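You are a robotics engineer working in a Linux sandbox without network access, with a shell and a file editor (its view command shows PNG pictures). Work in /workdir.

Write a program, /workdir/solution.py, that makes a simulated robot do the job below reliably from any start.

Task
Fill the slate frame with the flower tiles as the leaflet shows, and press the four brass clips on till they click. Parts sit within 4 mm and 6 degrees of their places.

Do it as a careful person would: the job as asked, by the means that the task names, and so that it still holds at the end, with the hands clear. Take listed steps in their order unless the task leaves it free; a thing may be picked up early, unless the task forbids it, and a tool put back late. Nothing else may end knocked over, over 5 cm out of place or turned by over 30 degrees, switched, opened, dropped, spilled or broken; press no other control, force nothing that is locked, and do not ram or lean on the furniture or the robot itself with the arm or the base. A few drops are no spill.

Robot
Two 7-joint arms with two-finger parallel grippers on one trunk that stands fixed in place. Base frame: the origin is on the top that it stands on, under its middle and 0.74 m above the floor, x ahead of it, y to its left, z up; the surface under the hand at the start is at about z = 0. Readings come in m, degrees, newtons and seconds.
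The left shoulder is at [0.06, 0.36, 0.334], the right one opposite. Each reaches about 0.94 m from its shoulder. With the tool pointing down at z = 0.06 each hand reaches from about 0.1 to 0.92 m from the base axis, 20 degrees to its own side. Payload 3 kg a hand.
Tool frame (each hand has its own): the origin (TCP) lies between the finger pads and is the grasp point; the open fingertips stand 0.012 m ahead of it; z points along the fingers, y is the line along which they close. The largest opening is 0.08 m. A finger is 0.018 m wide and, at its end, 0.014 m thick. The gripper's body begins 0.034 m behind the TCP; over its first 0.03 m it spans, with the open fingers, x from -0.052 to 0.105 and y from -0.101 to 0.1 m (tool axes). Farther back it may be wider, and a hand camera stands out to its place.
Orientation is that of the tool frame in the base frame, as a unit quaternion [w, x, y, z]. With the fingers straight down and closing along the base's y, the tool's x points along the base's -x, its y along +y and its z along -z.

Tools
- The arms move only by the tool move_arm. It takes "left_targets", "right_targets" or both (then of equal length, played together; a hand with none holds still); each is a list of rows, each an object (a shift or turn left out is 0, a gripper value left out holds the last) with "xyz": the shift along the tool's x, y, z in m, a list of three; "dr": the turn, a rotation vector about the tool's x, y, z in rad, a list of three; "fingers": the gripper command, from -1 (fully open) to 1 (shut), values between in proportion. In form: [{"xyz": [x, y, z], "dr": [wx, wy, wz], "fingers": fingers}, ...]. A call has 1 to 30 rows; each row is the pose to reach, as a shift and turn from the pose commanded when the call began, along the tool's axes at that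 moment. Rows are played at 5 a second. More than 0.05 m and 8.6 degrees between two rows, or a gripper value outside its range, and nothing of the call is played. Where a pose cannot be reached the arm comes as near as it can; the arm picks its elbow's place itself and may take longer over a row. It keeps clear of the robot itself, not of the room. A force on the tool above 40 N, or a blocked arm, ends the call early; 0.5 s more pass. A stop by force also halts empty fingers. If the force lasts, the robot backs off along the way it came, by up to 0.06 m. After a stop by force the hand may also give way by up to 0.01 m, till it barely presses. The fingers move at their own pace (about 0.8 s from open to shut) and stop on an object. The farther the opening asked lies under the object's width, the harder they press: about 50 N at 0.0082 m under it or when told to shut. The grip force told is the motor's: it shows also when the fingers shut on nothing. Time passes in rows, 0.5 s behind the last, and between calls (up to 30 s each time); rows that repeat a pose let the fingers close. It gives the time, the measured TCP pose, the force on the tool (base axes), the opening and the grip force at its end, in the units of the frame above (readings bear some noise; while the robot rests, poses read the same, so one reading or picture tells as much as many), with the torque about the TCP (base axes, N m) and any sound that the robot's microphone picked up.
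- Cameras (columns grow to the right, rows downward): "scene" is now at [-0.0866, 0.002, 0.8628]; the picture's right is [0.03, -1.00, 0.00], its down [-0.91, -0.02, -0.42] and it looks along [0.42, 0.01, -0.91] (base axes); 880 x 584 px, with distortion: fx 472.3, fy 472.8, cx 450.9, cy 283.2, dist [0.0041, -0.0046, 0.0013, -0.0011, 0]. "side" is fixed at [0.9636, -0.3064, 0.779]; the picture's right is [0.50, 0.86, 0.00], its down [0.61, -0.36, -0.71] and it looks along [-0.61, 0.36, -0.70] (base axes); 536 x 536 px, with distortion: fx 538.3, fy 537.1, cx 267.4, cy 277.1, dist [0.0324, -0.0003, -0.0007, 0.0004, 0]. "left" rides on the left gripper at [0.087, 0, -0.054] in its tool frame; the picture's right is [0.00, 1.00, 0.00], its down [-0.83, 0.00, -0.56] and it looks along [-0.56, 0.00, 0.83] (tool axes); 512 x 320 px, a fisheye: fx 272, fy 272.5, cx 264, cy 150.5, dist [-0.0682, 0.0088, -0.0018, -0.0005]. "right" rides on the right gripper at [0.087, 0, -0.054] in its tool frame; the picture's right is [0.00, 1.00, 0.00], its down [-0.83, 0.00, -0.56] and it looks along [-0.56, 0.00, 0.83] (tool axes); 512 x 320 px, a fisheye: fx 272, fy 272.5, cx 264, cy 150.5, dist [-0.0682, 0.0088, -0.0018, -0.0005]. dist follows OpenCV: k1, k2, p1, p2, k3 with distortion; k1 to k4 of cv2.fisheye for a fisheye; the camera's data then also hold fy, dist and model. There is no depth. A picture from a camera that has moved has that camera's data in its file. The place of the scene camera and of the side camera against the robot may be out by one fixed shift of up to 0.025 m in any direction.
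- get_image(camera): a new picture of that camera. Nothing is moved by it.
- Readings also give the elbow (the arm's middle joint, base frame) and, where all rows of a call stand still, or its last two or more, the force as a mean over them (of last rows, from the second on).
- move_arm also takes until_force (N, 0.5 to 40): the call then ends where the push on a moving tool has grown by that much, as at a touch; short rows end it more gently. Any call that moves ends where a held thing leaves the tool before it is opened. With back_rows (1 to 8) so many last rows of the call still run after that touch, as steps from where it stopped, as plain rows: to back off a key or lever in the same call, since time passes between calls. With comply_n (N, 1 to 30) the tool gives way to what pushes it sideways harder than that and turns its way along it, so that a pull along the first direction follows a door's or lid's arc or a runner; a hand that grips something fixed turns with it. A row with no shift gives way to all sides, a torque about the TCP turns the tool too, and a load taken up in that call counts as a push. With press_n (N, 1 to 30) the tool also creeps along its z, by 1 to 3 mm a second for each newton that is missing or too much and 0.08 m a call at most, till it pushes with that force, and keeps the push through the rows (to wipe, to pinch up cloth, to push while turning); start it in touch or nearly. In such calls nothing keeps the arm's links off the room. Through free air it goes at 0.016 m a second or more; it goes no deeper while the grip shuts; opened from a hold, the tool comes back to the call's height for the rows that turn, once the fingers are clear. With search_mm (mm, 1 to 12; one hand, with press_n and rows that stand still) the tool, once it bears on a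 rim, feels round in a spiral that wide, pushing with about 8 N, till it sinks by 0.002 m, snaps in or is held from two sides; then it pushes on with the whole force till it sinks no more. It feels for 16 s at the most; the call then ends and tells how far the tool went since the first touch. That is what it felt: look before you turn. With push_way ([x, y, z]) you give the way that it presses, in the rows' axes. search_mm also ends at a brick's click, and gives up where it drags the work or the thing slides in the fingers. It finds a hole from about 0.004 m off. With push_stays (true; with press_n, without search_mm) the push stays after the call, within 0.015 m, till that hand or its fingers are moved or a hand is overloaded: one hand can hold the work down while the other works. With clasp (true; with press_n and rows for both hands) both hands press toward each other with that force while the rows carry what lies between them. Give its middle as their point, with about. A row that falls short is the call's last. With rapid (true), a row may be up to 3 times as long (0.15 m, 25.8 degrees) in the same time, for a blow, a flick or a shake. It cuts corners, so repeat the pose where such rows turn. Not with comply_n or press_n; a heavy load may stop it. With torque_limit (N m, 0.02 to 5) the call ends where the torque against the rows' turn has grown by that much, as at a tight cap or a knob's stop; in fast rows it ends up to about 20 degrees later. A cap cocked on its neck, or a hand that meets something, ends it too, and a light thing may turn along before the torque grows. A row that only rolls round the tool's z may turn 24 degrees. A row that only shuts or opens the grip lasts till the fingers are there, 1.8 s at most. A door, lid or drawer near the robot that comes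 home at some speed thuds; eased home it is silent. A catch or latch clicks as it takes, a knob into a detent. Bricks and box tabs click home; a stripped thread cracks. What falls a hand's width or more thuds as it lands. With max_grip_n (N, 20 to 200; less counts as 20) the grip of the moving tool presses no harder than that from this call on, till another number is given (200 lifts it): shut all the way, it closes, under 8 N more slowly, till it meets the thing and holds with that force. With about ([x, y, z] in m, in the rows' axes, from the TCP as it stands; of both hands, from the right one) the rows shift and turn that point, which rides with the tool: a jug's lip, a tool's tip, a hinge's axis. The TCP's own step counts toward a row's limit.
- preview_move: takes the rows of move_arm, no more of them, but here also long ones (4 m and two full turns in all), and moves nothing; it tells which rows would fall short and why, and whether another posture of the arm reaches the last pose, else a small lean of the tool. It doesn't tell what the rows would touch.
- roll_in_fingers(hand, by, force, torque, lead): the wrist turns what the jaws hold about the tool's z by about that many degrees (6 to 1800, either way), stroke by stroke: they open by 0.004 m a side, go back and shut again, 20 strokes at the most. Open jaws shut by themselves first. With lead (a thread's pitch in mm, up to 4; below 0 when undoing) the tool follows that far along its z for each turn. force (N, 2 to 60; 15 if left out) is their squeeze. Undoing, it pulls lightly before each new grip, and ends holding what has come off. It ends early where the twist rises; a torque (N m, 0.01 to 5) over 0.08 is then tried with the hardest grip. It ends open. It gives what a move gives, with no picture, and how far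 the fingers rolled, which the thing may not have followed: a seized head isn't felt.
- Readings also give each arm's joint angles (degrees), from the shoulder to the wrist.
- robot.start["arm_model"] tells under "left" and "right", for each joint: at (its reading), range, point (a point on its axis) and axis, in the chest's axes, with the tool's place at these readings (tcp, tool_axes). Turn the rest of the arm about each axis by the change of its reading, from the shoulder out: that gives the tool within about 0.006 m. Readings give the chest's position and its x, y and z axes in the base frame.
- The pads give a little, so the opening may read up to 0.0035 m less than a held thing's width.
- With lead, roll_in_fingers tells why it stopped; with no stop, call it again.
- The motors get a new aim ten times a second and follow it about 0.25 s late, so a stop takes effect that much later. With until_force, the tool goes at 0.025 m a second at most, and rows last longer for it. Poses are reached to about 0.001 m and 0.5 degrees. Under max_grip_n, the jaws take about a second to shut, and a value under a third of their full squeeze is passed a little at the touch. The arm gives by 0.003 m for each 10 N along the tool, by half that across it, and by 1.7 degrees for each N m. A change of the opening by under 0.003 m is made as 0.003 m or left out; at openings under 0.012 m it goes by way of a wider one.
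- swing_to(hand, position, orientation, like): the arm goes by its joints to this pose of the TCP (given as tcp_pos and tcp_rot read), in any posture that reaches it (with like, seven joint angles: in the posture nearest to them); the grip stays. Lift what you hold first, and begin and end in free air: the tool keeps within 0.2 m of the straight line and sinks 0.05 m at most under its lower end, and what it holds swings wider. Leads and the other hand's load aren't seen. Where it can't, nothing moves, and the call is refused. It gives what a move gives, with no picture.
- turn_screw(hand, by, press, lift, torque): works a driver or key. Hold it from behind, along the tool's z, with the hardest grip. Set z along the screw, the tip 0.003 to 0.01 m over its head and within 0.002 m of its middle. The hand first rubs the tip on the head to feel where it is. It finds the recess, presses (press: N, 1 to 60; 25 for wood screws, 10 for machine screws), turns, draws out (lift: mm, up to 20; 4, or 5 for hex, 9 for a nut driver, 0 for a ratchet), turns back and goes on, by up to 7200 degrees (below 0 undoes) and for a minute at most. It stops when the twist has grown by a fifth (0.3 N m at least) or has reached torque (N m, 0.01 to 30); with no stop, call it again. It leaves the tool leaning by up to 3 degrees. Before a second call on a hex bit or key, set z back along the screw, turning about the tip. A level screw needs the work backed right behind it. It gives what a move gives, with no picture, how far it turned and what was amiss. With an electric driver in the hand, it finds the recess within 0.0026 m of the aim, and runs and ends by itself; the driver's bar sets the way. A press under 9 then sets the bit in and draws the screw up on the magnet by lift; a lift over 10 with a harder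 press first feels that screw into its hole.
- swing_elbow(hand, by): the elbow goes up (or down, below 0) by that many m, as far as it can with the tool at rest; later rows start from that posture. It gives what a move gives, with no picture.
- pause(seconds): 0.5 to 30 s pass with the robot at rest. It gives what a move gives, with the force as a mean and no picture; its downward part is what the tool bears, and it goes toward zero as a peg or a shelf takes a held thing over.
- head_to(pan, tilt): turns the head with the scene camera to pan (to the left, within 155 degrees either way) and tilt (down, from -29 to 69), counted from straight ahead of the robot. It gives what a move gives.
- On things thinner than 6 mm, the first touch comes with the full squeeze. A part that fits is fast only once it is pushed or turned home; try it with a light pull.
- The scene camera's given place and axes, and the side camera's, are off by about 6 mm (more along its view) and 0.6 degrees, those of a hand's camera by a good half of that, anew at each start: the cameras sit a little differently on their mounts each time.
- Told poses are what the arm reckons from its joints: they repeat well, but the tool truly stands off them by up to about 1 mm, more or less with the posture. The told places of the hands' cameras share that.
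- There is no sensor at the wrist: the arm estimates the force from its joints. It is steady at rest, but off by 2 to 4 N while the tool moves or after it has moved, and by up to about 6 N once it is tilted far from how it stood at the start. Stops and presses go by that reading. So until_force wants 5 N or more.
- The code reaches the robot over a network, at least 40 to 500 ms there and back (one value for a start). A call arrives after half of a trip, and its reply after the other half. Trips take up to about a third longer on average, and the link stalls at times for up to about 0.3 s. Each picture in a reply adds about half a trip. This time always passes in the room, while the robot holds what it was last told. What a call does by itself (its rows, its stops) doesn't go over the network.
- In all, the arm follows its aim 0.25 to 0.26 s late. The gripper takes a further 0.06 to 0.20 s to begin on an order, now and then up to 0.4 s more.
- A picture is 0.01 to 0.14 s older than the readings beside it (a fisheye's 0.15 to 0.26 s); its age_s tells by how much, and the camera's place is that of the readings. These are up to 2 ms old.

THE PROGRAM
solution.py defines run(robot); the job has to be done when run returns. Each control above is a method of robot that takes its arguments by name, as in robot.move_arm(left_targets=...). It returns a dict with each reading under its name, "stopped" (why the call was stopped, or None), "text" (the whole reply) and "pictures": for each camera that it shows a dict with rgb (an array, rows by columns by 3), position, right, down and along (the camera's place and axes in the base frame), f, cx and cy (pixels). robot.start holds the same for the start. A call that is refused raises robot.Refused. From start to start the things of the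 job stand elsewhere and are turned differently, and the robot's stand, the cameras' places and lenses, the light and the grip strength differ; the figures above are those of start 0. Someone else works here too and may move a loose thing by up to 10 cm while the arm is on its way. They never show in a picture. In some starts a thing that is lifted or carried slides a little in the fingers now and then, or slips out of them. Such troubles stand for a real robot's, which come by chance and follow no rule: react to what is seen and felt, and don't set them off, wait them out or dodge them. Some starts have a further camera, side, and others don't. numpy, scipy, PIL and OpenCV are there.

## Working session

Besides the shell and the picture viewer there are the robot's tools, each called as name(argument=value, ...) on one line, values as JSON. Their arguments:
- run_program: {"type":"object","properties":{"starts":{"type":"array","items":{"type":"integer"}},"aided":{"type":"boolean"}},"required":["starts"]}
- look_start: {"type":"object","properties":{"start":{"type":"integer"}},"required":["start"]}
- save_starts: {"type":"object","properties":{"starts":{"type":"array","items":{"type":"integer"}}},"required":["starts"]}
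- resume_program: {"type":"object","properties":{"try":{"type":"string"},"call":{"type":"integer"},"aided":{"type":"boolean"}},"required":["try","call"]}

Start 0 reads:
time_s: 0.0
left_tcp_pos: [0.6547, 0.2264, 0.2683]
left_tcp_rot: [0.0, 0.0, 1.0, 0.0]
left_contact_force: [0.0, 0.0, 0.0]
left_torque: [0.0, 0.0, 0.0]
left_grip_width: 0.08
left_grasp_force: 0.1
left_joint angles: [8.5, 14.1, 4.5, 109.8, -1.3, 56.2, 13.5]
left_elbow: [0.2139, 0.3311, 0.621]
right_tcp_pos: [0.525, -0.3732, 0.3061]
right_tcp_rot: [0.0, 0.0, 1.0, 0.0]
right_contact_force: [0.0, 0.0, 0.0]
right_torque: [0.0, 0.0, 0.0]
right_grip_width: 0.08
right_grasp_force: 0.0
right_joint angles: [-1.6, -12.3, 0.0, 136.5, 0.0, 55.8, -1.6]
right_elbow: [0.073, -0.3601, 0.66]
chest position: [0.0, 0.0002, 0.3339]
chest axes: [[1.0, 0.0, 0.0], [0.0, 1.0, 0.0], [0.0, 0.0, 1.0]]
head pan, tilt: [1.6, 65.2]
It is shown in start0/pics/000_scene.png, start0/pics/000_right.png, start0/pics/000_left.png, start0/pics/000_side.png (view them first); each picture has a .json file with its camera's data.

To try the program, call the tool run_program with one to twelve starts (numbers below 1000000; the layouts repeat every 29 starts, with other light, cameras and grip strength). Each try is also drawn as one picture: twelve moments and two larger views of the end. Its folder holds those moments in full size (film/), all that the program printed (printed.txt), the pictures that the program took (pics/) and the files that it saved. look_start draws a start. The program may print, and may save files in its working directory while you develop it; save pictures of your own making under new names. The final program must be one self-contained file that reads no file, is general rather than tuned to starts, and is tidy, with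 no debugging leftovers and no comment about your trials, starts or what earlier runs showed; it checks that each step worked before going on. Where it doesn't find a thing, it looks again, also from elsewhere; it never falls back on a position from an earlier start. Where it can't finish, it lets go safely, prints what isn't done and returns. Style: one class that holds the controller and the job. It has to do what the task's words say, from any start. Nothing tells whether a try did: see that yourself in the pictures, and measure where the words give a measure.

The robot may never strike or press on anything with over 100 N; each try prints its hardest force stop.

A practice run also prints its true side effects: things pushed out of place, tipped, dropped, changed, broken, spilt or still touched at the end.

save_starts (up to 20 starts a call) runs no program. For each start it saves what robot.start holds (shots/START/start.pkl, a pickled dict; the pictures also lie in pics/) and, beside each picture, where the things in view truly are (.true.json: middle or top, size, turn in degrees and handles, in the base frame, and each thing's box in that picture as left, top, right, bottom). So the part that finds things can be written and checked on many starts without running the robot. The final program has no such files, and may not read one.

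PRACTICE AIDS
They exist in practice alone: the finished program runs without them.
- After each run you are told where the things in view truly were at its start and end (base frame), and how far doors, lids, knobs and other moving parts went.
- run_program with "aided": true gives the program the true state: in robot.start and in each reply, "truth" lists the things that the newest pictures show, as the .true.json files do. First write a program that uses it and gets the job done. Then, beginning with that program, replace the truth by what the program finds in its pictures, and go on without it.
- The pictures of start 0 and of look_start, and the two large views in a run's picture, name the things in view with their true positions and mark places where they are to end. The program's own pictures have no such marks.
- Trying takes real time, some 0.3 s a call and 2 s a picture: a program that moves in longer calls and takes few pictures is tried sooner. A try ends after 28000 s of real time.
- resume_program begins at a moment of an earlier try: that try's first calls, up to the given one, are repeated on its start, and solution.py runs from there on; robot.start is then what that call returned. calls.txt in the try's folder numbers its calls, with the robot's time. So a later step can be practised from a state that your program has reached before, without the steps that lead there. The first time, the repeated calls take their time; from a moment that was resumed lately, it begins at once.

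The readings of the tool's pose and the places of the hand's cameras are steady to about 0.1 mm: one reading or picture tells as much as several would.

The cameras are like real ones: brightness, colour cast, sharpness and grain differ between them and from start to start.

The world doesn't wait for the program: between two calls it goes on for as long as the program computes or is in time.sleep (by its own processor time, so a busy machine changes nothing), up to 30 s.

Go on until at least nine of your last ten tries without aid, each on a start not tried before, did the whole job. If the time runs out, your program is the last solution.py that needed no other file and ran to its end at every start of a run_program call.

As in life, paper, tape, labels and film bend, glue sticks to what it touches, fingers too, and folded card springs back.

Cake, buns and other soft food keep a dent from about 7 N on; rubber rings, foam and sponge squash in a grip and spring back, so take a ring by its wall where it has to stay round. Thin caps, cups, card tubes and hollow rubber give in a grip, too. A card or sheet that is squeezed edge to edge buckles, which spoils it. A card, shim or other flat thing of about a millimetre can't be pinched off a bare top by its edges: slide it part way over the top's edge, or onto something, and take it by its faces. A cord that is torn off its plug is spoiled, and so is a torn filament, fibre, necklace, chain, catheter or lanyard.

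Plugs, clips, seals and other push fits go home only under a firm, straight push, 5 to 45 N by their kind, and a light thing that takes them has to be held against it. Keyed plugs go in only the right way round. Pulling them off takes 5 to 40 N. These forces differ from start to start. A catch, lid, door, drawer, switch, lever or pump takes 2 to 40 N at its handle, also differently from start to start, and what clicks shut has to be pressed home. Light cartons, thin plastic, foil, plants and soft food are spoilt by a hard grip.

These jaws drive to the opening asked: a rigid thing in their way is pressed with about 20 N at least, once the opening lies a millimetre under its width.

```bash
cd /workdir; ls -laR . | head -50; for f in start0/pics/*.json; do echo $f; cat $f; echo; done; nproc; free -g; python3 -c "import cv2,scipy,numpy;print(cv2.__version__,scipy.__version__,numpy.__version__)"
```

```text
.:
total 16
drwxr-xr-x  4 agent agent 4096 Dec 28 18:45 .
drwxr-xr-x 22 root  root  4096 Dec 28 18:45 ..
drwxr-xr-x  2 agent agent 4096 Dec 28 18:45 pics
drwxr-xr-x  3 agent agent 4096 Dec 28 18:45 start0

./pics:
total 8
drwxr-xr-x 2 agent agent 4096 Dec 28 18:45 .
drwxr-xr-x 4 agent agent 4096 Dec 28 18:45 ..

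./start0:
total 12
drwxr-xr-x 3 agent agent 4096 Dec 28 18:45 .
drwxr-xr-x 4 agent agent 4096 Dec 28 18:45 ..
drwxr-xr-x 2 agent agent 4096 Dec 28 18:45 pics

./start0/pics:
total 1648
drwxr-xr-x 2 agent agent   4096 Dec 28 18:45 .
drwxr-xr-x 3 agent agent   4096 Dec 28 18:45 ..
-rw-r--r-- 1 agent agent    274 Jan  1  1970 000_left.json
-rw-r--r-- 1 agent agent 234245 Jan  1  1970 000_left.png
-rw-r--r-- 1 agent agent    274 Jan  1  1970 000_right.json
-rw-r--r-- 1 agent agent 279136 Jan  1  1970 000_right.png
-rw-r--r-- 1 agent agent    274 Jan  1  1970 000_scene.json
-rw-r--r-- 1 agent agent 662248 Jan  1  1970 000_scene.png
-rw-r--r-- 1 agent agent    275 Jan  1  1970 000_side.json
-rw-r--r-- 1 agent agent 475602 Jan  1  1970 000_side.png
start0/pics/000_left.json
{"position": [0.5686, 0.2269, 0.3213], "right": [0.0012, 1.0, 0.0004], "down": [0.8278, -0.0012, 0.5611], "along": [0.5611, -0.0004, -0.8278], "f": 272.0, "cx": 264.0, "cy": 150.5, "fy": 272.5, "dist": [-0.0682, 0.0088, -0.0018, -0.0005], "model": "fisheye", "age_s": 0.224}
start0/pics/000_right.json
{"position": [0.4386, -0.3734, 0.3592], "right": [0.0009, 1.0, 0.0007], "down": [0.8277, -0.0011, 0.5613], "along": [0.5613, 0.0001, -0.8277], "f": 272.0, "cx": 264.0, "cy": 150.5, "fy": 272.5, "dist": [-0.0682, 0.0088, -0.0018, -0.0005], "model": "fisheye", "age_s": 0.237}
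start0/pics/000_scene.json
{"position": [-0.0866, 0.002, 0.8628], "right": [0.0273, -0.9996, 0.0], "down": [-0.9072, -0.0248, -0.42], "along": [0.4199, 0.0115, -0.9075], "f": 472.3, "cx": 450.9, "cy": 283.2, "fy": 472.8, "dist": [0.0041, -0.0046, 0.0013, -0.0011, 0], "model": "radial", "age_s": 0.02}
start0/pics/000_side.json
{"position": [0.9636, -0.3064, 0.779], "right": [0.5045, 0.8634, 0.0], "down": [0.6084, -0.3555, -0.7095], "along": [-0.6126, 0.358, -0.7047], "f": 538.3, "cx": 267.4, "cy": 277.1, "fy": 537.1, "dist": [0.0324, -0.0003, -0.0007, 0.0004, 0], "model": "radial", "age_s": 0.065}
2
               total        used        free      shared  buff/cache   available
Mem:               3           0           3           0           0           3
Swap:              0           0           0
4.12.0 1.16.1 2.3.5
```

View /workdir/start0/pics/000_scene.png

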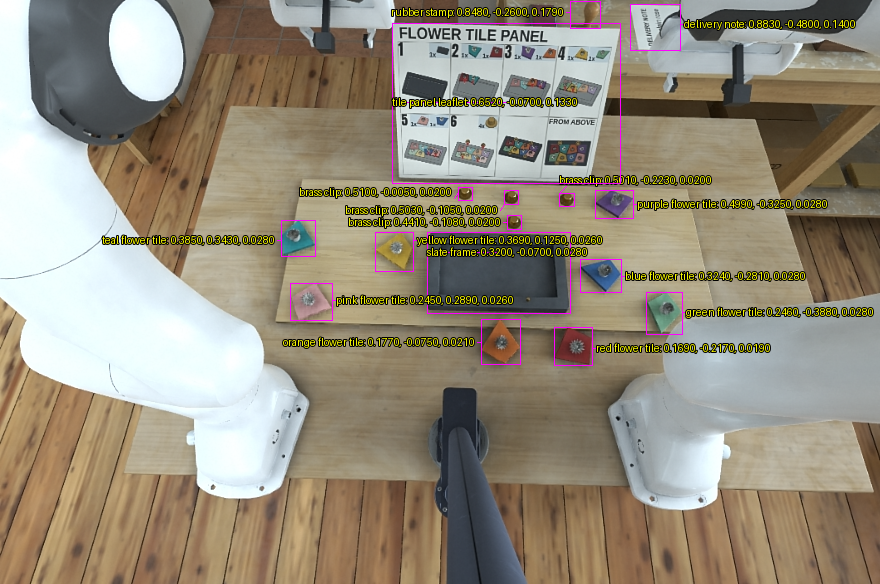

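View /workdir/start0/pics/000_left.png

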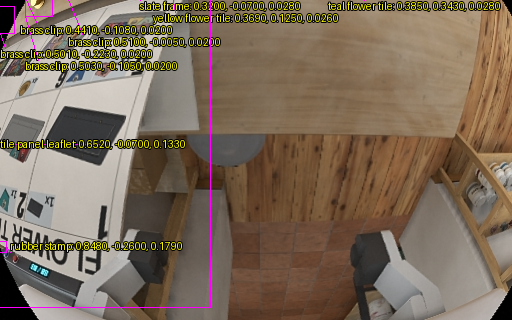

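View /workdir/start0/pics/000_right.png

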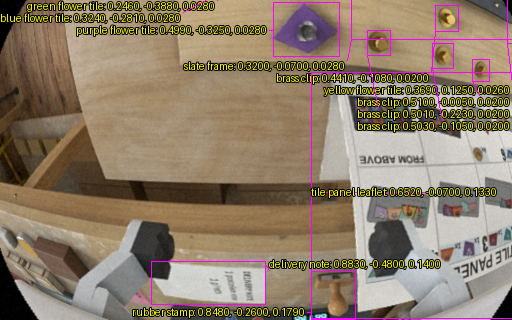

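View /workdir/start0/pics/000_side.png

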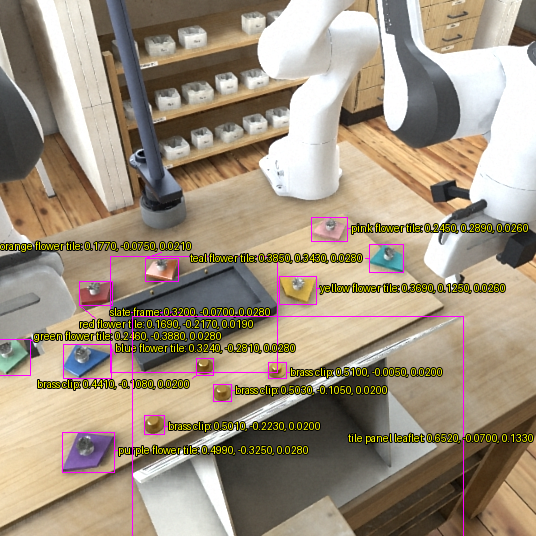

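save_starts(starts=[0,1,2,3,4,5,6,7,8,9,10,11,12,13,14,15,16,17,18,19])

```text
shots/0: start.pkl, pics/000_scene.true.json, pics/000_right.true.json, pics/000_left.true.json, pics/000_side.true.json
shots/1: start.pkl, pics/000_scene.true.json, pics/000_right.true.json, pics/000_left.true.json, pics/000_side.true.json
shots/2: start.pkl, pics/000_scene.true.json, pics/000_right.true.json, pics/000_left.true.json, pics/000_side.true.json
shots/3: start.pkl, pics/000_scene.true.json, pics/000_right.true.json, pics/000_left.true.json, pics/000_side.true.json
shots/4: start.pkl, pics/000_scene.true.json, pics/000_right.true.json, pics/000_left.true.json, pics/000_side.true.json
shots/5: start.pkl, pics/000_scene.true.json, pics/000_right.true.json, pics/000_left.true.json, pics/000_side.true.json
shots/6: start.pkl, pics/000_scene.true.json, pics/000_right.true.json, pics/000_left.true.json, pics/000_side.true.json
shots/7: start.pkl, pics/000_scene.true.json, pics/000_right.true.json, pics/000_left.true.json, pics/000_side.true.json
shots/8: start.pkl, pics/000_scene.true.json, pics/000_right.true.json, pics/000_left.true.json, pics/000_side.true.json
shots/9: start.pkl, pics/000_scene.true.json, pics/000_right.true.json, pics/000_left.true.json, pics/000_side.true.json
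shots/10: start.pkl, pics/000_scene.true.json, pics/000_right.true.json, pics/000_left.true.json, pics/000_side.true.json
shots/11: start.pkl, pics/000_scene.true.json, pics/000_right.true.json, pics/000_left.true.json, pics/000_side.true.json
shots/12: start.pkl, pics/000_scene.true.json, pics/000_right.true.json, pics/000_left.true.json, pics/000_side.true.json
shots/13: start.pkl, pics/000_scene.true.json, pics/000_right.true.json, pics/000_left.true.json, pics/000_side.true.json
shots/14: start.pkl, pics/000_scene.true.json, pics/000_right.true.json, pics/000_left.true.json, pics/000_side.true.json
shots/15: start.pkl, pics/000_scene.true.json, pics/000_right.true.json, pics/000_left.true.json, pics/000_side.true.json
shots/16: start.pkl, pics/000_scene.true.json, pics/000_right.true.json, pics/000_left.true.json, pics/000_side.true.json
shots/17: start.pkl, pics/000_scene.true.json, pics/000_right.true.json, pics/000_left.true.json, pics/000_side.true.json
shots/18: start.pkl, pics/000_scene.true.json, pics/000_right.true.json, pics/000_left.true.json, pics/000_side.true.json
shots/19: start.pkl, pics/000_scene.true.json, pics/000_right.true.json, pics/000_left.true.json, pics/000_side.true.json
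```

save_starts(starts=[20,21,22,23,24,25,26,27,28,29,30,31,32,33,34,35,36,37,38,39])

```text
shots/20: start.pkl, pics/000_scene.true.json, pics/000_right.true.json, pics/000_left.true.json, pics/000_side.true.json
shots/21: start.pkl, pics/000_scene.true.json, pics/000_right.true.json, pics/000_left.true.json, pics/000_side.true.json
shots/22: start.pkl, pics/000_scene.true.json, pics/000_right.true.json, pics/000_left.true.json, pics/000_side.true.json
shots/23: start.pkl, pics/000_scene.true.json, pics/000_right.true.json, pics/000_left.true.json, pics/000_side.true.json
shots/24: start.pkl, pics/000_scene.true.json, pics/000_right.true.json, pics/000_left.true.json, pics/000_side.true.json
shots/25: start.pkl, pics/000_scene.true.json, pics/000_right.true.json, pics/000_left.true.json, pics/000_side.true.json
shots/26: start.pkl, pics/000_scene.true.json, pics/000_right.true.json, pics/000_left.true.json, pics/000_side.true.json
shots/27: start.pkl, pics/000_scene.true.json, pics/000_right.true.json, pics/000_left.true.json, pics/000_side.true.json
shots/28: start.pkl, pics/000_scene.true.json, pics/000_right.true.json, pics/000_left.true.json, pics/000_side.true.json
shots/29: start.pkl, pics/000_scene.true.json, pics/000_right.true.json, pics/000_left.true.json, pics/000_side.true.json
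shots/30: start.pkl, pics/000_scene.true.json, pics/000_right.true.json, pics/000_left.true.json, pics/000_side.true.json
shots/31: start.pkl, pics/000_scene.true.json, pics/000_right.true.json, pics/000_left.true.json, pics/000_side.true.json
shots/32: start.pkl, pics/000_scene.true.json, pics/000_right.true.json, pics/000_left.true.json, pics/000_side.true.json
shots/33: start.pkl, pics/000_scene.true.json, pics/000_right.true.json, pics/000_left.true.json, pics/000_side.true.json
shots/34: start.pkl, pics/000_scene.true.json, pics/000_right.true.json, pics/000_left.true.json, pics/000_side.true.json
shots/35: start.pkl, pics/000_scene.true.json, pics/000_right.true.json, pics/000_left.true.json, pics/000_side.true.json
shots/36: start.pkl, pics/000_scene.true.json, pics/000_right.true.json, pics/000_left.true.json, pics/000_side.true.json
shots/37: start.pkl, pics/000_scene.true.json, pics/000_right.true.json, pics/000_left.true.json, pics/000_side.true.json
shots/38: start.pkl, pics/000_scene.true.json, pics/000_right.true.json, pics/000_left.true.json, pics/000_side.true.json
shots/39: start.pkl, pics/000_scene.true.json, pics/000_right.true.json, pics/000_left.true.json, pics/000_side.true.json
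```

```bash
cd /workdir; ls shots/0 shots/0/pics; cat shots/0/pics/000_scene.true.json; python3 -c "
import pickle
d=pickle.load(open('shots/0/start.pkl','rb'))
for k,v in d.items():
    if k!='pictures': print(k,v)
for k,v in d['pictures'].items(): print(k,{a:(b if a!='rgb' else b.shape) for a,b in v.items()})
"
```

```text
shots/0:
pics
start.pkl

shots/0/pics:
000_left.json
000_left.png
000_left.true.json
000_right.json
000_right.png
000_right.true.json
000_scene.json
000_scene.png
000_scene.true.json
000_side.json
000_side.png
000_side.true.json
{"time_s": 0.0, "things": [{"name": "slate frame", "centre": [0.32, -0.07, 0.028], "size": [0.268, 0.16, 0.033], "yaw": -90.0, "tilt": 0, "foot_top_z": [0.012, 0.045], "box": [427, 232, 570, 313]}, {"name": "green flower tile", "centre": [0.246, -0.388, 0.028], "size": [0.062, 0.063, 0.032], "yaw": 119.0, "tilt": 0, "foot_top_z": [0.012, 0.044], "box": [646, 292, 682, 334]}, {"name": "yellow flower tile", "centre": [0.369, 0.125, 0.026], "size": [0.074, 0.063, 0.029], "yaw": -125.0, "tilt": 0, "foot_top_z": [0.012, 0.041], "box": [375, 232, 413, 271]}, {"name": "blue flower tile", "centre": [0.324, -0.281, 0.028], "size": [0.068, 0.062, 0.032], "yaw": 29.0, "tilt": 0, "foot_top_z": [0.012, 0.044], "box": [580, 259, 621, 292]}, {"name": "pink flower tile", "centre": [0.245, 0.289, 0.026], "size": [0.062, 0.062, 0.029], "yaw": 37.0, "tilt": 0, "foot_top_z": [0.012, 0.041], "box": [290, 283, 332, 320]}, {"name": "red flower tile", "centre": [0.169, -0.217, 0.019], "size": [0.062, 0.064, 0.029], "yaw": -114.0, "tilt": 12, "foot_top_z": [-0.004, 0.041], "box": [554, 327, 592, 365]}, {"name": "teal flower tile", "centre": [0.385, 0.343, 0.028], "size": [0.07, 0.063, 0.032], "yaw": -144.0, "tilt": 0, "foot_top_z": [0.012, 0.044],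 "box": [281, 220, 315, 256]}, {"name": "orange flower tile", "centre": [0.177, -0.075, 0.021], "size": [0.068, 0.063, 0.029], "yaw": 137.0, "tilt": 10, "foot_top_z": [-0.002, 0.043], "box": [481, 319, 520, 364]}, {"name": "purple flower tile", "centre": [0.499, -0.325, 0.028], "size": [0.061, 0.057, 0.032], "yaw": 143.0, "tilt": 0, "foot_top_z": [0.012, 0.044], "box": [595, 190, 633, 218]}, {"name": "brass clip", "centre": [0.441, -0.108, 0.02], "size": [0.03, 0.03, 0.016], "yaw": -125.0, "tilt": 0, "foot_top_z": [0.012, 0.028], "box": [507, 215, 521, 229]}, {"name": "brass clip", "centre": [0.51, -0.005, 0.02], "size": [0.03, 0.03, 0.016], "yaw": -92.0, "tilt": 0, "foot_top_z": [0.012, 0.028], "box": [458, 187, 472, 200]}, {"name": "brass clip", "centre": [0.501, -0.223, 0.02], "size": [0.03, 0.03, 0.016], "yaw": 124.0, "tilt": 0, "foot_top_z": [0.012, 0.028], "box": [559, 193, 574, 206]}, {"name": "brass clip", "centre": [0.503, -0.105, 0.02], "size": [0.03, 0.03, 0.016], "yaw": -64.0, "tilt": 0, "foot_top_z": [0.012, 0.028], "box": [504, 190, 518, 204]}, {"name": "tile panel leaflet", "centre": [0.652, -0.07, 0.133], "size": [0.42, 0.193, 0.265], "yaw": -90.0, "tilt": 0, "foot_top_z": [0.0, 0.265], "box": [392, 23, 620, 183]}, {"name": "rubber stamp", "centre": [0.848, -0.26, 0.179], "size": [0.062, 0.032, 0.078], "yaw": -90.0, "tilt": 0, "foot_top_z": [0.14, 0.218], "handles": [[0.848, -0.26, 0.201]], "box": [570, 1, 600, 28]}, {"name": "delivery note", "centre": [0.883, -0.48, 0.14], "corners": [[0.957, -0.375, 0.14], [0.809, -0.375, 0.14], [0.809, -0.585, 0.14], [0.957, -0.585, 0.14]], "top_z": 0.141, "own_corners": [[0.809, -0.585, 0.14], [0.957, -0.585, 0.14], [0.957, -0.375, 0.14], [0.809, -0.375, 0.14]], "lies_open": 1.0, "box": [630, 4, 680, 50]}]}stopped None
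text time_s: 0.0
left_tcp_pos: [0.6547, 0.2264, 0.2683]
left_tcp_rot: [0.0, 0.0, 1.0, 0.0]
left_contact_force: [0.0, 0.0, 0.0]
left_torque: [0.0, 0.0, 0.0]
left_grip_width: 0.08
left_grasp_force: 0.1
left_joint angles: [8.5, 14.1, 4.5, 109.8, -1.3, 56.2, 13.5]
left_elbow: [0.2139, 0.3311, 0.621]
right_tcp_pos: [0.525, -0.3732, 0.3061]
right_tcp_rot: [0.0, 0.0, 1.0, 0.0]
right_contact_force: [0.0, 0.0, 0.0]
right_torque: [0.0, 0.0, 0.0]
right_grip_width: 0.08
right_grasp_force: 0.0
right_joint angles: [-1.6, -12.3, 0.0, 136.5, 0.0, 55.8, -1.6]
right_elbow: [0.073, -0.3601, 0.66]
chest position: [0.0, 0.0002, 0.3339]
chest axes: [[1.0, 0.0, 0.0], [0.0, 1.0, 0.0], [0.0, 0.0, 1.0]]
head pan, tilt: [1.6, 65.2]
time_s 0.0
left_tcp_pos [0.6547, 0.2264, 0.2683]
left_tcp_rot [0.0, 0.0, 1.0, 0.0]
left_contact_force [0.0, 0.0, 0.0]
left_torque [0.0, 0.0, 0.0]
left_grip_width 0.08
left_grasp_force 0.1
left_joint angles [8.5, 14.1, 4.5, 109.8, -1.3, 56.2, 13.5]
left_elbow [0.2139, 0.3311, 0.621]
right_tcp_pos [0.525, -0.3732, 0.3061]
right_tcp_rot [0.0, 0.0, 1.0, 0.0]
right_contact_force [0.0, 0.0, 0.0]
right_torque [0.0, 0.0, 0.0]
right_grip_width 0.08
right_grasp_force 0.0
right_joint angles [-1.6, -12.3, 0.0, 136.5, 0.0, 55.8, -1.6]
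right_elbow [0.073, -0.3601, 0.66]
chest position [0.0, 0.0002, 0.3339]
chest axes [[1.0, 0.0, 0.0], [0.0, 1.0, 0.0], [0.0, 0.0, 1.0]]
head pan, tilt [1.6, 65.2]
arm_model {'left': {'at': [8.5, 14.07, 4.45, 109.8, -1.31, 56.17, 13.51], 'range': [[-164.0, 164.0], [-99.0, 99.0], [-164.0, 164.0], [6.0, 174.0], [-164.0, 164.0], [-33.0, 179.0], [-209.0, 119.0]], 'point': [[0.06, 0.36, 0.0], [0.06, 0.36, 0.0], [0.136, 0.3486, 0.3066], [0.2139, 0.3305, 0.2866], [0.5691, 0.2468, 0.1413], [0.5691, 0.2468, 0.1413], [0.6547, 0.2262, 0.0343]], 'axis': [[0.0, 0.0, -1.0], [0.1479, 0.989, 0.0], [-0.2405, 0.036, -0.97], [0.2219, 0.9749, -0.0189], [-0.8076, 0.1946, 0.5566], [0.2343, 0.9722, 0.0001], [-0.0001, 0.0, 1.0]], 'slides': [False, False, False, False, False, False, False], 'tcp': [0.6547, 0.2262, -0.0657], 'tool_axes': [[-1.0, 0.0007, -0.0001], [0.0007, 1.0, 0.0], [0.0001, 0.0, -1.0]]}, 'right': {'at': [-1.65, -12.31, 0.03, 136.47, 0.02, 55.83, -1.63], 'range': [[-164.0, 164.0], [-99.0, 99.0], [-164.0, 164.0], [6.0, 174.0], [-164.0, 164.0], [-33.0, 179.0], [-209.0, 119.0]], 'point': [[0.06, -0.36, 0.0], [0.06, -0.36, 0.0], [-0.0073, -0.3581, 0.3088], [0.0732, -0.3603, 0.3264], [0.4372, -0.3707, 0.179], [0.4372, -0.3707, 0.179], [0.5251, -0.3732, 0.072]], 'axis': [[0.0, 0.0, 1.0], [0.0288, 0.9996, 0.0], [-0.2131, 0.0061, 0.977], [0.0283, 0.9996, -0.0001], [0.8271, -0.0235, -0.5615], [0.0285, 0.9996, 0.0002], [0.0001, 0.0002, -1.0]], 'slides': [False, False, False, False, False, False, False], 'tcp': [0.5252, -0.3732, -0.028], 'tool_axes': [[-1.0, 0.0001, -0.0001], [0.0001, 1.0, 0.0002], [0.0001, 0.0002, -1.0]]}}
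scene {'position': array([-0.0866,  0.002 ,  0.8628]), 'right': array([ 0.0273, -0.9996,  0.    ]), 'down': array([-0.9072, -0.0248, -0.42  ]), 'along': array([ 0.4199,  0.0115, -0.9075]), 'f': 472.3, 'cx': 450.9, 'cy': 283.2, 'fy': 472.8, 'dist': array([ 0.0041, -0.0046,  0.0013, -0.0011,  0.    ]), 'model': 'radial', 'age_s': 0.02, 'rgb': (584, 880, 3)}
right {'position': array([ 0.4386, -0.3734,  0.3592]), 'right': array([9.e-04, 1.e+00, 7.e-04]), 'down': array([ 0.8277, -0.0011,  0.5613]), 'along': array([ 5.613e-01,  1.000e-04, -8.277e-01]), 'f': 272.0, 'cx': 264.0, 'cy': 150.5, 'fy': 272.5, 'dist': array([-0.0682,  0.0088, -0.0018, -0.0005]), 'model': 'fisheye', 'age_s': 0.237, 'rgb': (320, 512, 3)}
left {'position': array([0.5686, 0.2269, 0.3213]), 'right': array([1.2e-03, 1.0e+00, 4.0e-04]), 'down': array([ 0.8278, -0.0012,  0.5611]), 'along': array([ 5.611e-01, -4.000e-04, -8.278e-01]), 'f': 272.0, 'cx': 264.0, 'cy': 150.5, 'fy': 272.5, 'dist': array([-0.0682,  0.0088, -0.0018, -0.0005]), 'model': 'fisheye', 'age_s': 0.224, 'rgb': (320, 512, 3)}
side {'position': array([ 0.9636, -0.3064,  0.779 ]), 'right': array([0.5045, 0.8634, 0.    ]), 'down': array([ 0.6084, -0.3555, -0.7095]), 'along': array([-0.6126,  0.358 , -0.7047]), 'f': 538.3, 'cx': 267.4, 'cy': 277.1, 'fy': 537.1, 'dist': array([ 0.0324, -0.0003, -0.0007,  0.0004,  0.    ]), 'model': 'radial', 'age_s': 0.065, 'rgb': (536, 536, 3)}
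```

View /workdir/shots/0/pics/000_scene.png

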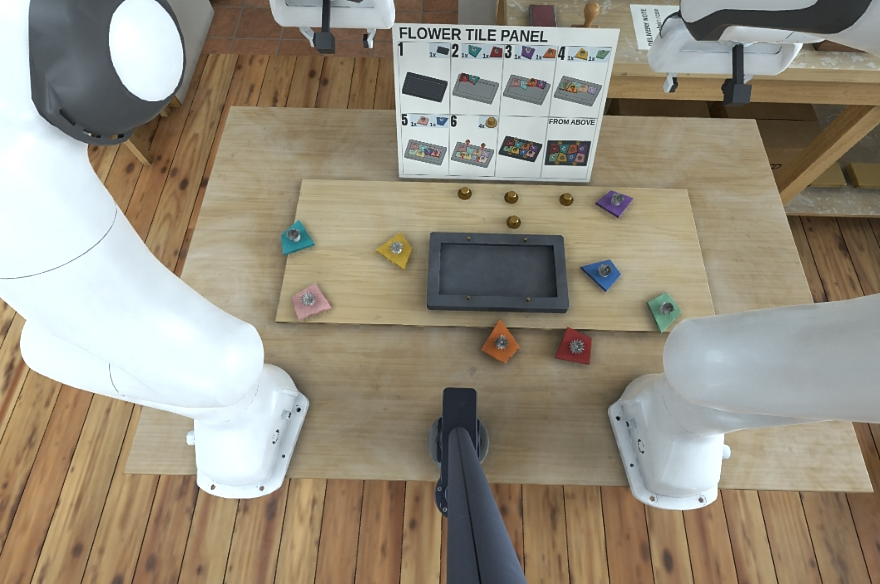

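```bash
cd /workdir; mkdir -p v; python3 -c "
import cv2,numpy as np
im=cv2.imread('shots/0/pics/000_scene.png')
cv2.imwrite('v/a.png',cv2.resize(im[15:190,385:625],None,fx=5,fy=5,interpolation=cv2.INTER_CUBIC))
ims=[cv2.imread(f'shots/{i}/pics/000_scene.png')[0:420,180:800] for i in range(1,7)]
cv2.imwrite('v/b.png',np.vstack([np.hstack(ims[i:i+2]) for i in (0,2,4)]))
"
python3 - <<'E'
import json,pickle
for s in range(0,40):
    t=json.load(open(f'/workdir/shots/{s}/pics/000_scene.true.json'))['things']
    d=pickle.load(open(f'/workdir/shots/{s}/start.pkl','rb'))
    f=[x for x in t if x['name']=='slate frame'][0]
    l=[x for x in t if 'leaflet' in x['name']][0]
    print(s,f['centre'],f['yaw'],f['size'],'L',l['centre'],l['yaw'],l['size'],list(d['pictures']),len(t), d['pictures']['scene']['position'],d['pictures']['scene']['f'],d['head pan, tilt'])
E
```

```text
0 [0.32, -0.07, 0.028] -90.0 [0.268, 0.16, 0.033] L [0.652, -0.07, 0.133] -90.0 [0.42, 0.193, 0.265] ['scene', 'right', 'left', 'side'] 16 [-0.0866  0.002   0.8628] 472.3 [1.6, 65.2]
1 [0.271, -0.121, 0.027] -178.0 [0.268, 0.16, 0.033] L [0.659, -0.153, 0.133] -91.0 [0.42, 0.193, 0.265] ['scene', 'right', 'left', 'side'] 16 [-0.0792 -0.0032  0.8688] 393.0 [-2.2, 60.8]
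2 [0.32, -0.07, 0.028] -90.0 [0.268, 0.16, 0.033] L [0.652, -0.07, 0.133] -90.0 [0.42, 0.193, 0.265] ['scene', 'right', 'left', 'side'] 16 [-0.0894 -0.0156  0.8619] 435.7 [-12.5, 65.8]
3 [0.32, -0.02, 0.028] -90.0 [0.268, 0.16, 0.033] L [0.652, -0.02, 0.133] -90.0 [0.42, 0.193, 0.265] ['scene', 'right', 'left', 'side'] 16 [-0.0859 -0.0013  0.8634] 383.3 [-1.0, 64.8]
4 [0.307, -0.082, 0.028] -90.0 [0.268, 0.16, 0.033] L [0.651, -0.035, 0.133] -88.0 [0.42, 0.193, 0.265] ['scene', 'right', 'left', 'side'] 16 [-0.0847 -0.0183  0.8659] 354.8 [-13.6, 62.8]
5 [0.302, -0.068, 0.028] -92.0 [0.268, 0.16, 0.033] L [0.658, -0.074, 0.133] -89.0 [0.42, 0.193, 0.265] ['scene', 'right', 'left', 'side'] 16 [-0.086  -0.0119  0.864 ] 432.9 [-9.2, 64.3]
6 [0.296, -0.16, 0.027] -180.0 [0.268, 0.16, 0.033] L [0.657, -0.159, 0.133] -90.0 [0.42, 0.193, 0.265] ['scene', 'right', 'left', 'side'] 16 [-0.0891 -0.0227  0.8636] 374.6 [-17.7, 64.6]
7 [0.311, 0.117, 0.028] -91.0 [0.268, 0.16, 0.033] L [0.657, 0.15, 0.133] -90.0 [0.42, 0.193, 0.265] ['scene', 'right', 'left', 'side'] 16 [-0.0872  0.0103  0.8629] 475.2 [8.0, 65.1]
8 [0.263, -0.201, 0.027] 167.0 [0.268, 0.16, 0.033] L [0.658, -0.117, 0.133] -91.0 [0.42, 0.193, 0.265] ['scene', 'right', 'left', 'side'] 16 [-0.0867 -0.0132  0.8636] 386.4 [-10.2, 64.6]
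9 [0.314, -0.077, 0.028] -90.0 [0.268, 0.16, 0.033] L [0.651, -0.088, 0.133] -91.0 [0.42, 0.193, 0.265] ['scene', 'right', 'left', 'side'] 16 [-0.0829 -0.0129  0.8666] 349.7 [-9.4, 62.4]
10 [0.229, -0.145, 0.027] 174.0 [0.268, 0.16, 0.033] L [0.652, -0.12, 0.133] -90.0 [0.42, 0.193, 0.265] ['scene', 'right', 'left', 'side'] 16 [-0.0878 -0.0074  0.8622] 431.7 [-5.8, 65.6]
11 [0.32, -0.07, 0.028] -90.0 [0.268, 0.16, 0.033] L [0.652, -0.07, 0.133] -90.0 [0.42, 0.193, 0.265] ['scene', 'right', 'left', 'side'] 16 [-0.0872 -0.0135  0.8633] 469.0 [-10.5, 64.8]
12 [0.32, -0.12, 0.028] -90.0 [0.268, 0.16, 0.033] L [0.656, -0.083, 0.133] -89.0 [0.42, 0.193, 0.265] ['scene', 'right', 'left', 'side'] 16 [-0.085  -0.0052  0.8641] 380.3 [-4.0, 64.1]
13 [0.222, 0.02, 0.027] -178.0 [0.268, 0.16, 0.033] L [0.645, 0.002, 0.133] -91.0 [0.42, 0.193, 0.265] ['scene', 'right', 'left', 'side'] 16 [-0.0796  0.0048  0.8685] 381.1 [3.5, 60.9]
14 [0.242, -0.167, 0.027] 167.0 [0.268, 0.16, 0.033] L [0.657, -0.173, 0.133] -90.0 [0.42, 0.193, 0.265] ['scene', 'right', 'left', 'side'] 15 [-0.0884 -0.0138  0.8624] 438.0 [-10.9, 65.5]
15 [0.32, -0.12, 0.028] -90.0 [0.268, 0.16, 0.033] L [0.652, -0.12, 0.133] -90.0 [0.42, 0.193, 0.265] ['scene', 'right', 'left', 'side'] 16 [-0.089  -0.022   0.8634] 435.2 [-17.2, 64.7]
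16 [0.32, -0.07, 0.028] -90.0 [0.268, 0.16, 0.033] L [0.652, -0.07, 0.133] -90.0 [0.42, 0.193, 0.265] ['scene', 'right', 'left', 'side'] 16 [-0.0792 -0.0076  0.869 ] 419.7 [-5.4, 60.6]
17 [0.32, -0.07, 0.028] -90.0 [0.268, 0.16, 0.033] L [0.652, -0.07, 0.133] -90.0 [0.42, 0.193, 0.265] ['scene', 'right', 'left', 'side'] 16 [-0.0895 -0.0169  0.8621] 352.7 [-13.5, 65.7]
18 [0.32, -0.12, 0.028] -90.0 [0.268, 0.16, 0.033] L [0.652, -0.12, 0.133] -90.0 [0.42, 0.193, 0.265] ['scene', 'right', 'left', 'side'] 16 [-0.0859 -0.0105  0.8638] 474.9 [-8.1, 64.4]
19 [0.32, -0.12, 0.028] -90.0 [0.268, 0.16, 0.033] L [0.655, -0.199, 0.133] -90.0 [0.42, 0.193, 0.265] ['scene', 'right', 'left', 'side'] 16 [-0.0886 -0.023   0.8641] 433.7 [-17.8, 64.2]
20 [0.32, -0.07, 0.028] -90.0 [0.268, 0.16, 0.033] L [0.652, -0.07, 0.133] -90.0 [0.42, 0.193, 0.265] ['scene', 'right', 'left', 'side'] 16 [-0.0892 -0.0116  0.8616] 463.4 [-9.3, 66.2]
21 [0.21, -0.138, 0.027] 3.0 [0.268, 0.16, 0.033] L [0.652, -0.138, 0.133] -90.0 [0.42, 0.193, 0.265] ['scene', 'right', 'left', 'side'] 16 [-0.0857 -0.0248  0.8665] 439.2 [-18.4, 62.3]
22 [0.24, -0.15, 0.028] 119.0 [0.268, 0.16, 0.033] L [0.658, -0.123, 0.133] -89.0 [0.42, 0.193, 0.265] ['scene', 'right', 'left', 'side'] 15 [-0.0907 -0.028   0.8638] 367.7 [-22.0, 64.4]
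23 [0.32, 0.03, 0.028] -90.0 [0.268, 0.16, 0.033] L [0.659, 0.044, 0.133] -91.0 [0.42, 0.193, 0.265] ['scene', 'right', 'left', 'side'] 16 [-0.0858  0.0096  0.8639] 465.5 [7.4, 64.4]
24 [0.206, -0.07, 0.026] -87.0 [0.268, 0.16, 0.033] L [0.652, -0.07, 0.133] -90.0 [0.42, 0.193, 0.265] ['scene', 'right', 'left', 'side'] 16 [-0.0859 -0.0073  0.8636] 408.6 [-5.6, 64.5]
25 [0.268, -0.016, 0.027] -176.0 [0.268, 0.16, 0.033] L [0.658, -0.089, 0.133] -89.0 [0.42, 0.193, 0.265] ['scene', 'right', 'left', 'side'] 16 [-0.0869 -0.0094  0.863 ] 416.2 [-7.4, 65.0]
26 [0.32, -0.07, 0.028] -90.0 [0.268, 0.16, 0.033] L [0.652, -0.07, 0.133] -90.0 [0.42, 0.193, 0.265] ['scene', 'right', 'left', 'side'] 16 [-0.0867 -0.0139  0.8637] 400.3 [-10.7, 64.5]
27 [0.32, -0.17, 0.028] -90.0 [0.268, 0.16, 0.033] L [0.659, -0.157, 0.133] -91.0 [0.42, 0.193, 0.265] ['scene', 'right', 'left', 'side'] 16 [-0.0896 -0.0206  0.8627] 472.9 [-16.3, 65.2]
28 [0.32, -0.07, 0.028] -90.0 [0.268, 0.16, 0.033] L [0.652, -0.07, 0.133] -90.0 [0.42, 0.193, 0.265] ['scene', 'right', 'left', 'side'] 16 [-0.0846 -0.0061  0.8645] 365.4 [-4.7, 63.9]
29 [0.32, -0.07, 0.028] -90.0 [0.268, 0.16, 0.033] L [0.652, -0.07, 0.133] -90.0 [0.42, 0.193, 0.265] ['scene', 'right', 'left', 'side'] 16 [-0.0846 -0.0042  0.8644] 400.9 [-3.2, 64.0]
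30 [0.271, -0.121, 0.027] -178.0 [0.268, 0.16, 0.033] L [0.659, -0.153, 0.133] -91.0 [0.42, 0.193, 0.265] ['scene', 'right', 'left', 'side'] 16 [-0.0886 -0.0185  0.863 ] 362.1 [-14.5, 65.0]
31 [0.32, -0.07, 0.028] -90.0 [0.268, 0.16, 0.033] L [0.652, -0.07, 0.133] -90.0 [0.42, 0.193, 0.265] ['scene', 'right', 'left', 'side'] 16 [-0.0876 -0.0119  0.8628] 413.5 [-9.3, 65.2]
32 [0.32, -0.02, 0.028] -90.0 [0.268, 0.16, 0.033] L [0.652, -0.02, 0.133] -90.0 [0.42, 0.193, 0.265] ['scene', 'right', 'left', 'side'] 16 [-0.0807 -0.0026  0.8674] 469.3 [-1.9, 61.7]
33 [0.307, -0.082, 0.028] -90.0 [0.268, 0.16, 0.033] L [0.651, -0.035, 0.133] -88.0 [0.42, 0.193, 0.265] ['scene', 'right', 'left', 'side'] 16 [-0.0858 -0.0109  0.864 ] 377.9 [-8.3, 64.3]
34 [0.302, -0.068, 0.028] -92.0 [0.268, 0.16, 0.033] L [0.658, -0.074, 0.133] -89.0 [0.42, 0.193, 0.265] ['scene', 'right', 'left', 'side'] 16 [-0.084  -0.0011  0.8648] 370.9 [-0.9, 63.7]
35 [0.296, -0.16, 0.027] -180.0 [0.268, 0.16, 0.033] L [0.657, -0.159, 0.133] -90.0 [0.42, 0.193, 0.265] ['scene', 'right', 'left', 'side'] 16 [-0.0845 -0.0195  0.8663] 468.8 [-14.5, 62.5]
36 [0.311, 0.117, 0.028] -91.0 [0.268, 0.16, 0.033] L [0.657, 0.15, 0.133] -90.0 [0.42, 0.193, 0.265] ['scene', 'right', 'left', 'side'] 16 [-0.0873  0.0055  0.8623] 355.2 [4.3, 65.5]
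37 [0.263, -0.201, 0.027] 167.0 [0.268, 0.16, 0.033] L [0.658, -0.117, 0.133] -91.0 [0.42, 0.193, 0.265] ['scene', 'right', 'left', 'side'] 16 [-0.0862 -0.0214  0.8655] 392.4 [-16.2, 63.1]
38 [0.314, -0.077, 0.028] -90.0 [0.268, 0.16, 0.033] L [0.651, -0.088, 0.133] -91.0 [0.42, 0.193, 0.265] ['scene', 'right', 'left', 'side'] 16 [-0.0889 -0.0184  0.8628] 392.3 [-14.5, 65.2]
39 [0.229, -0.145, 0.027] 174.0 [0.268, 0.16, 0.033] L [0.652, -0.12, 0.133] -90.0 [0.42, 0.193, 0.265] ['scene', 'right', 'left', 'side'] 16 [-0.0881 -0.0185  0.8634] 431.6 [-14.4, 64.7]
```

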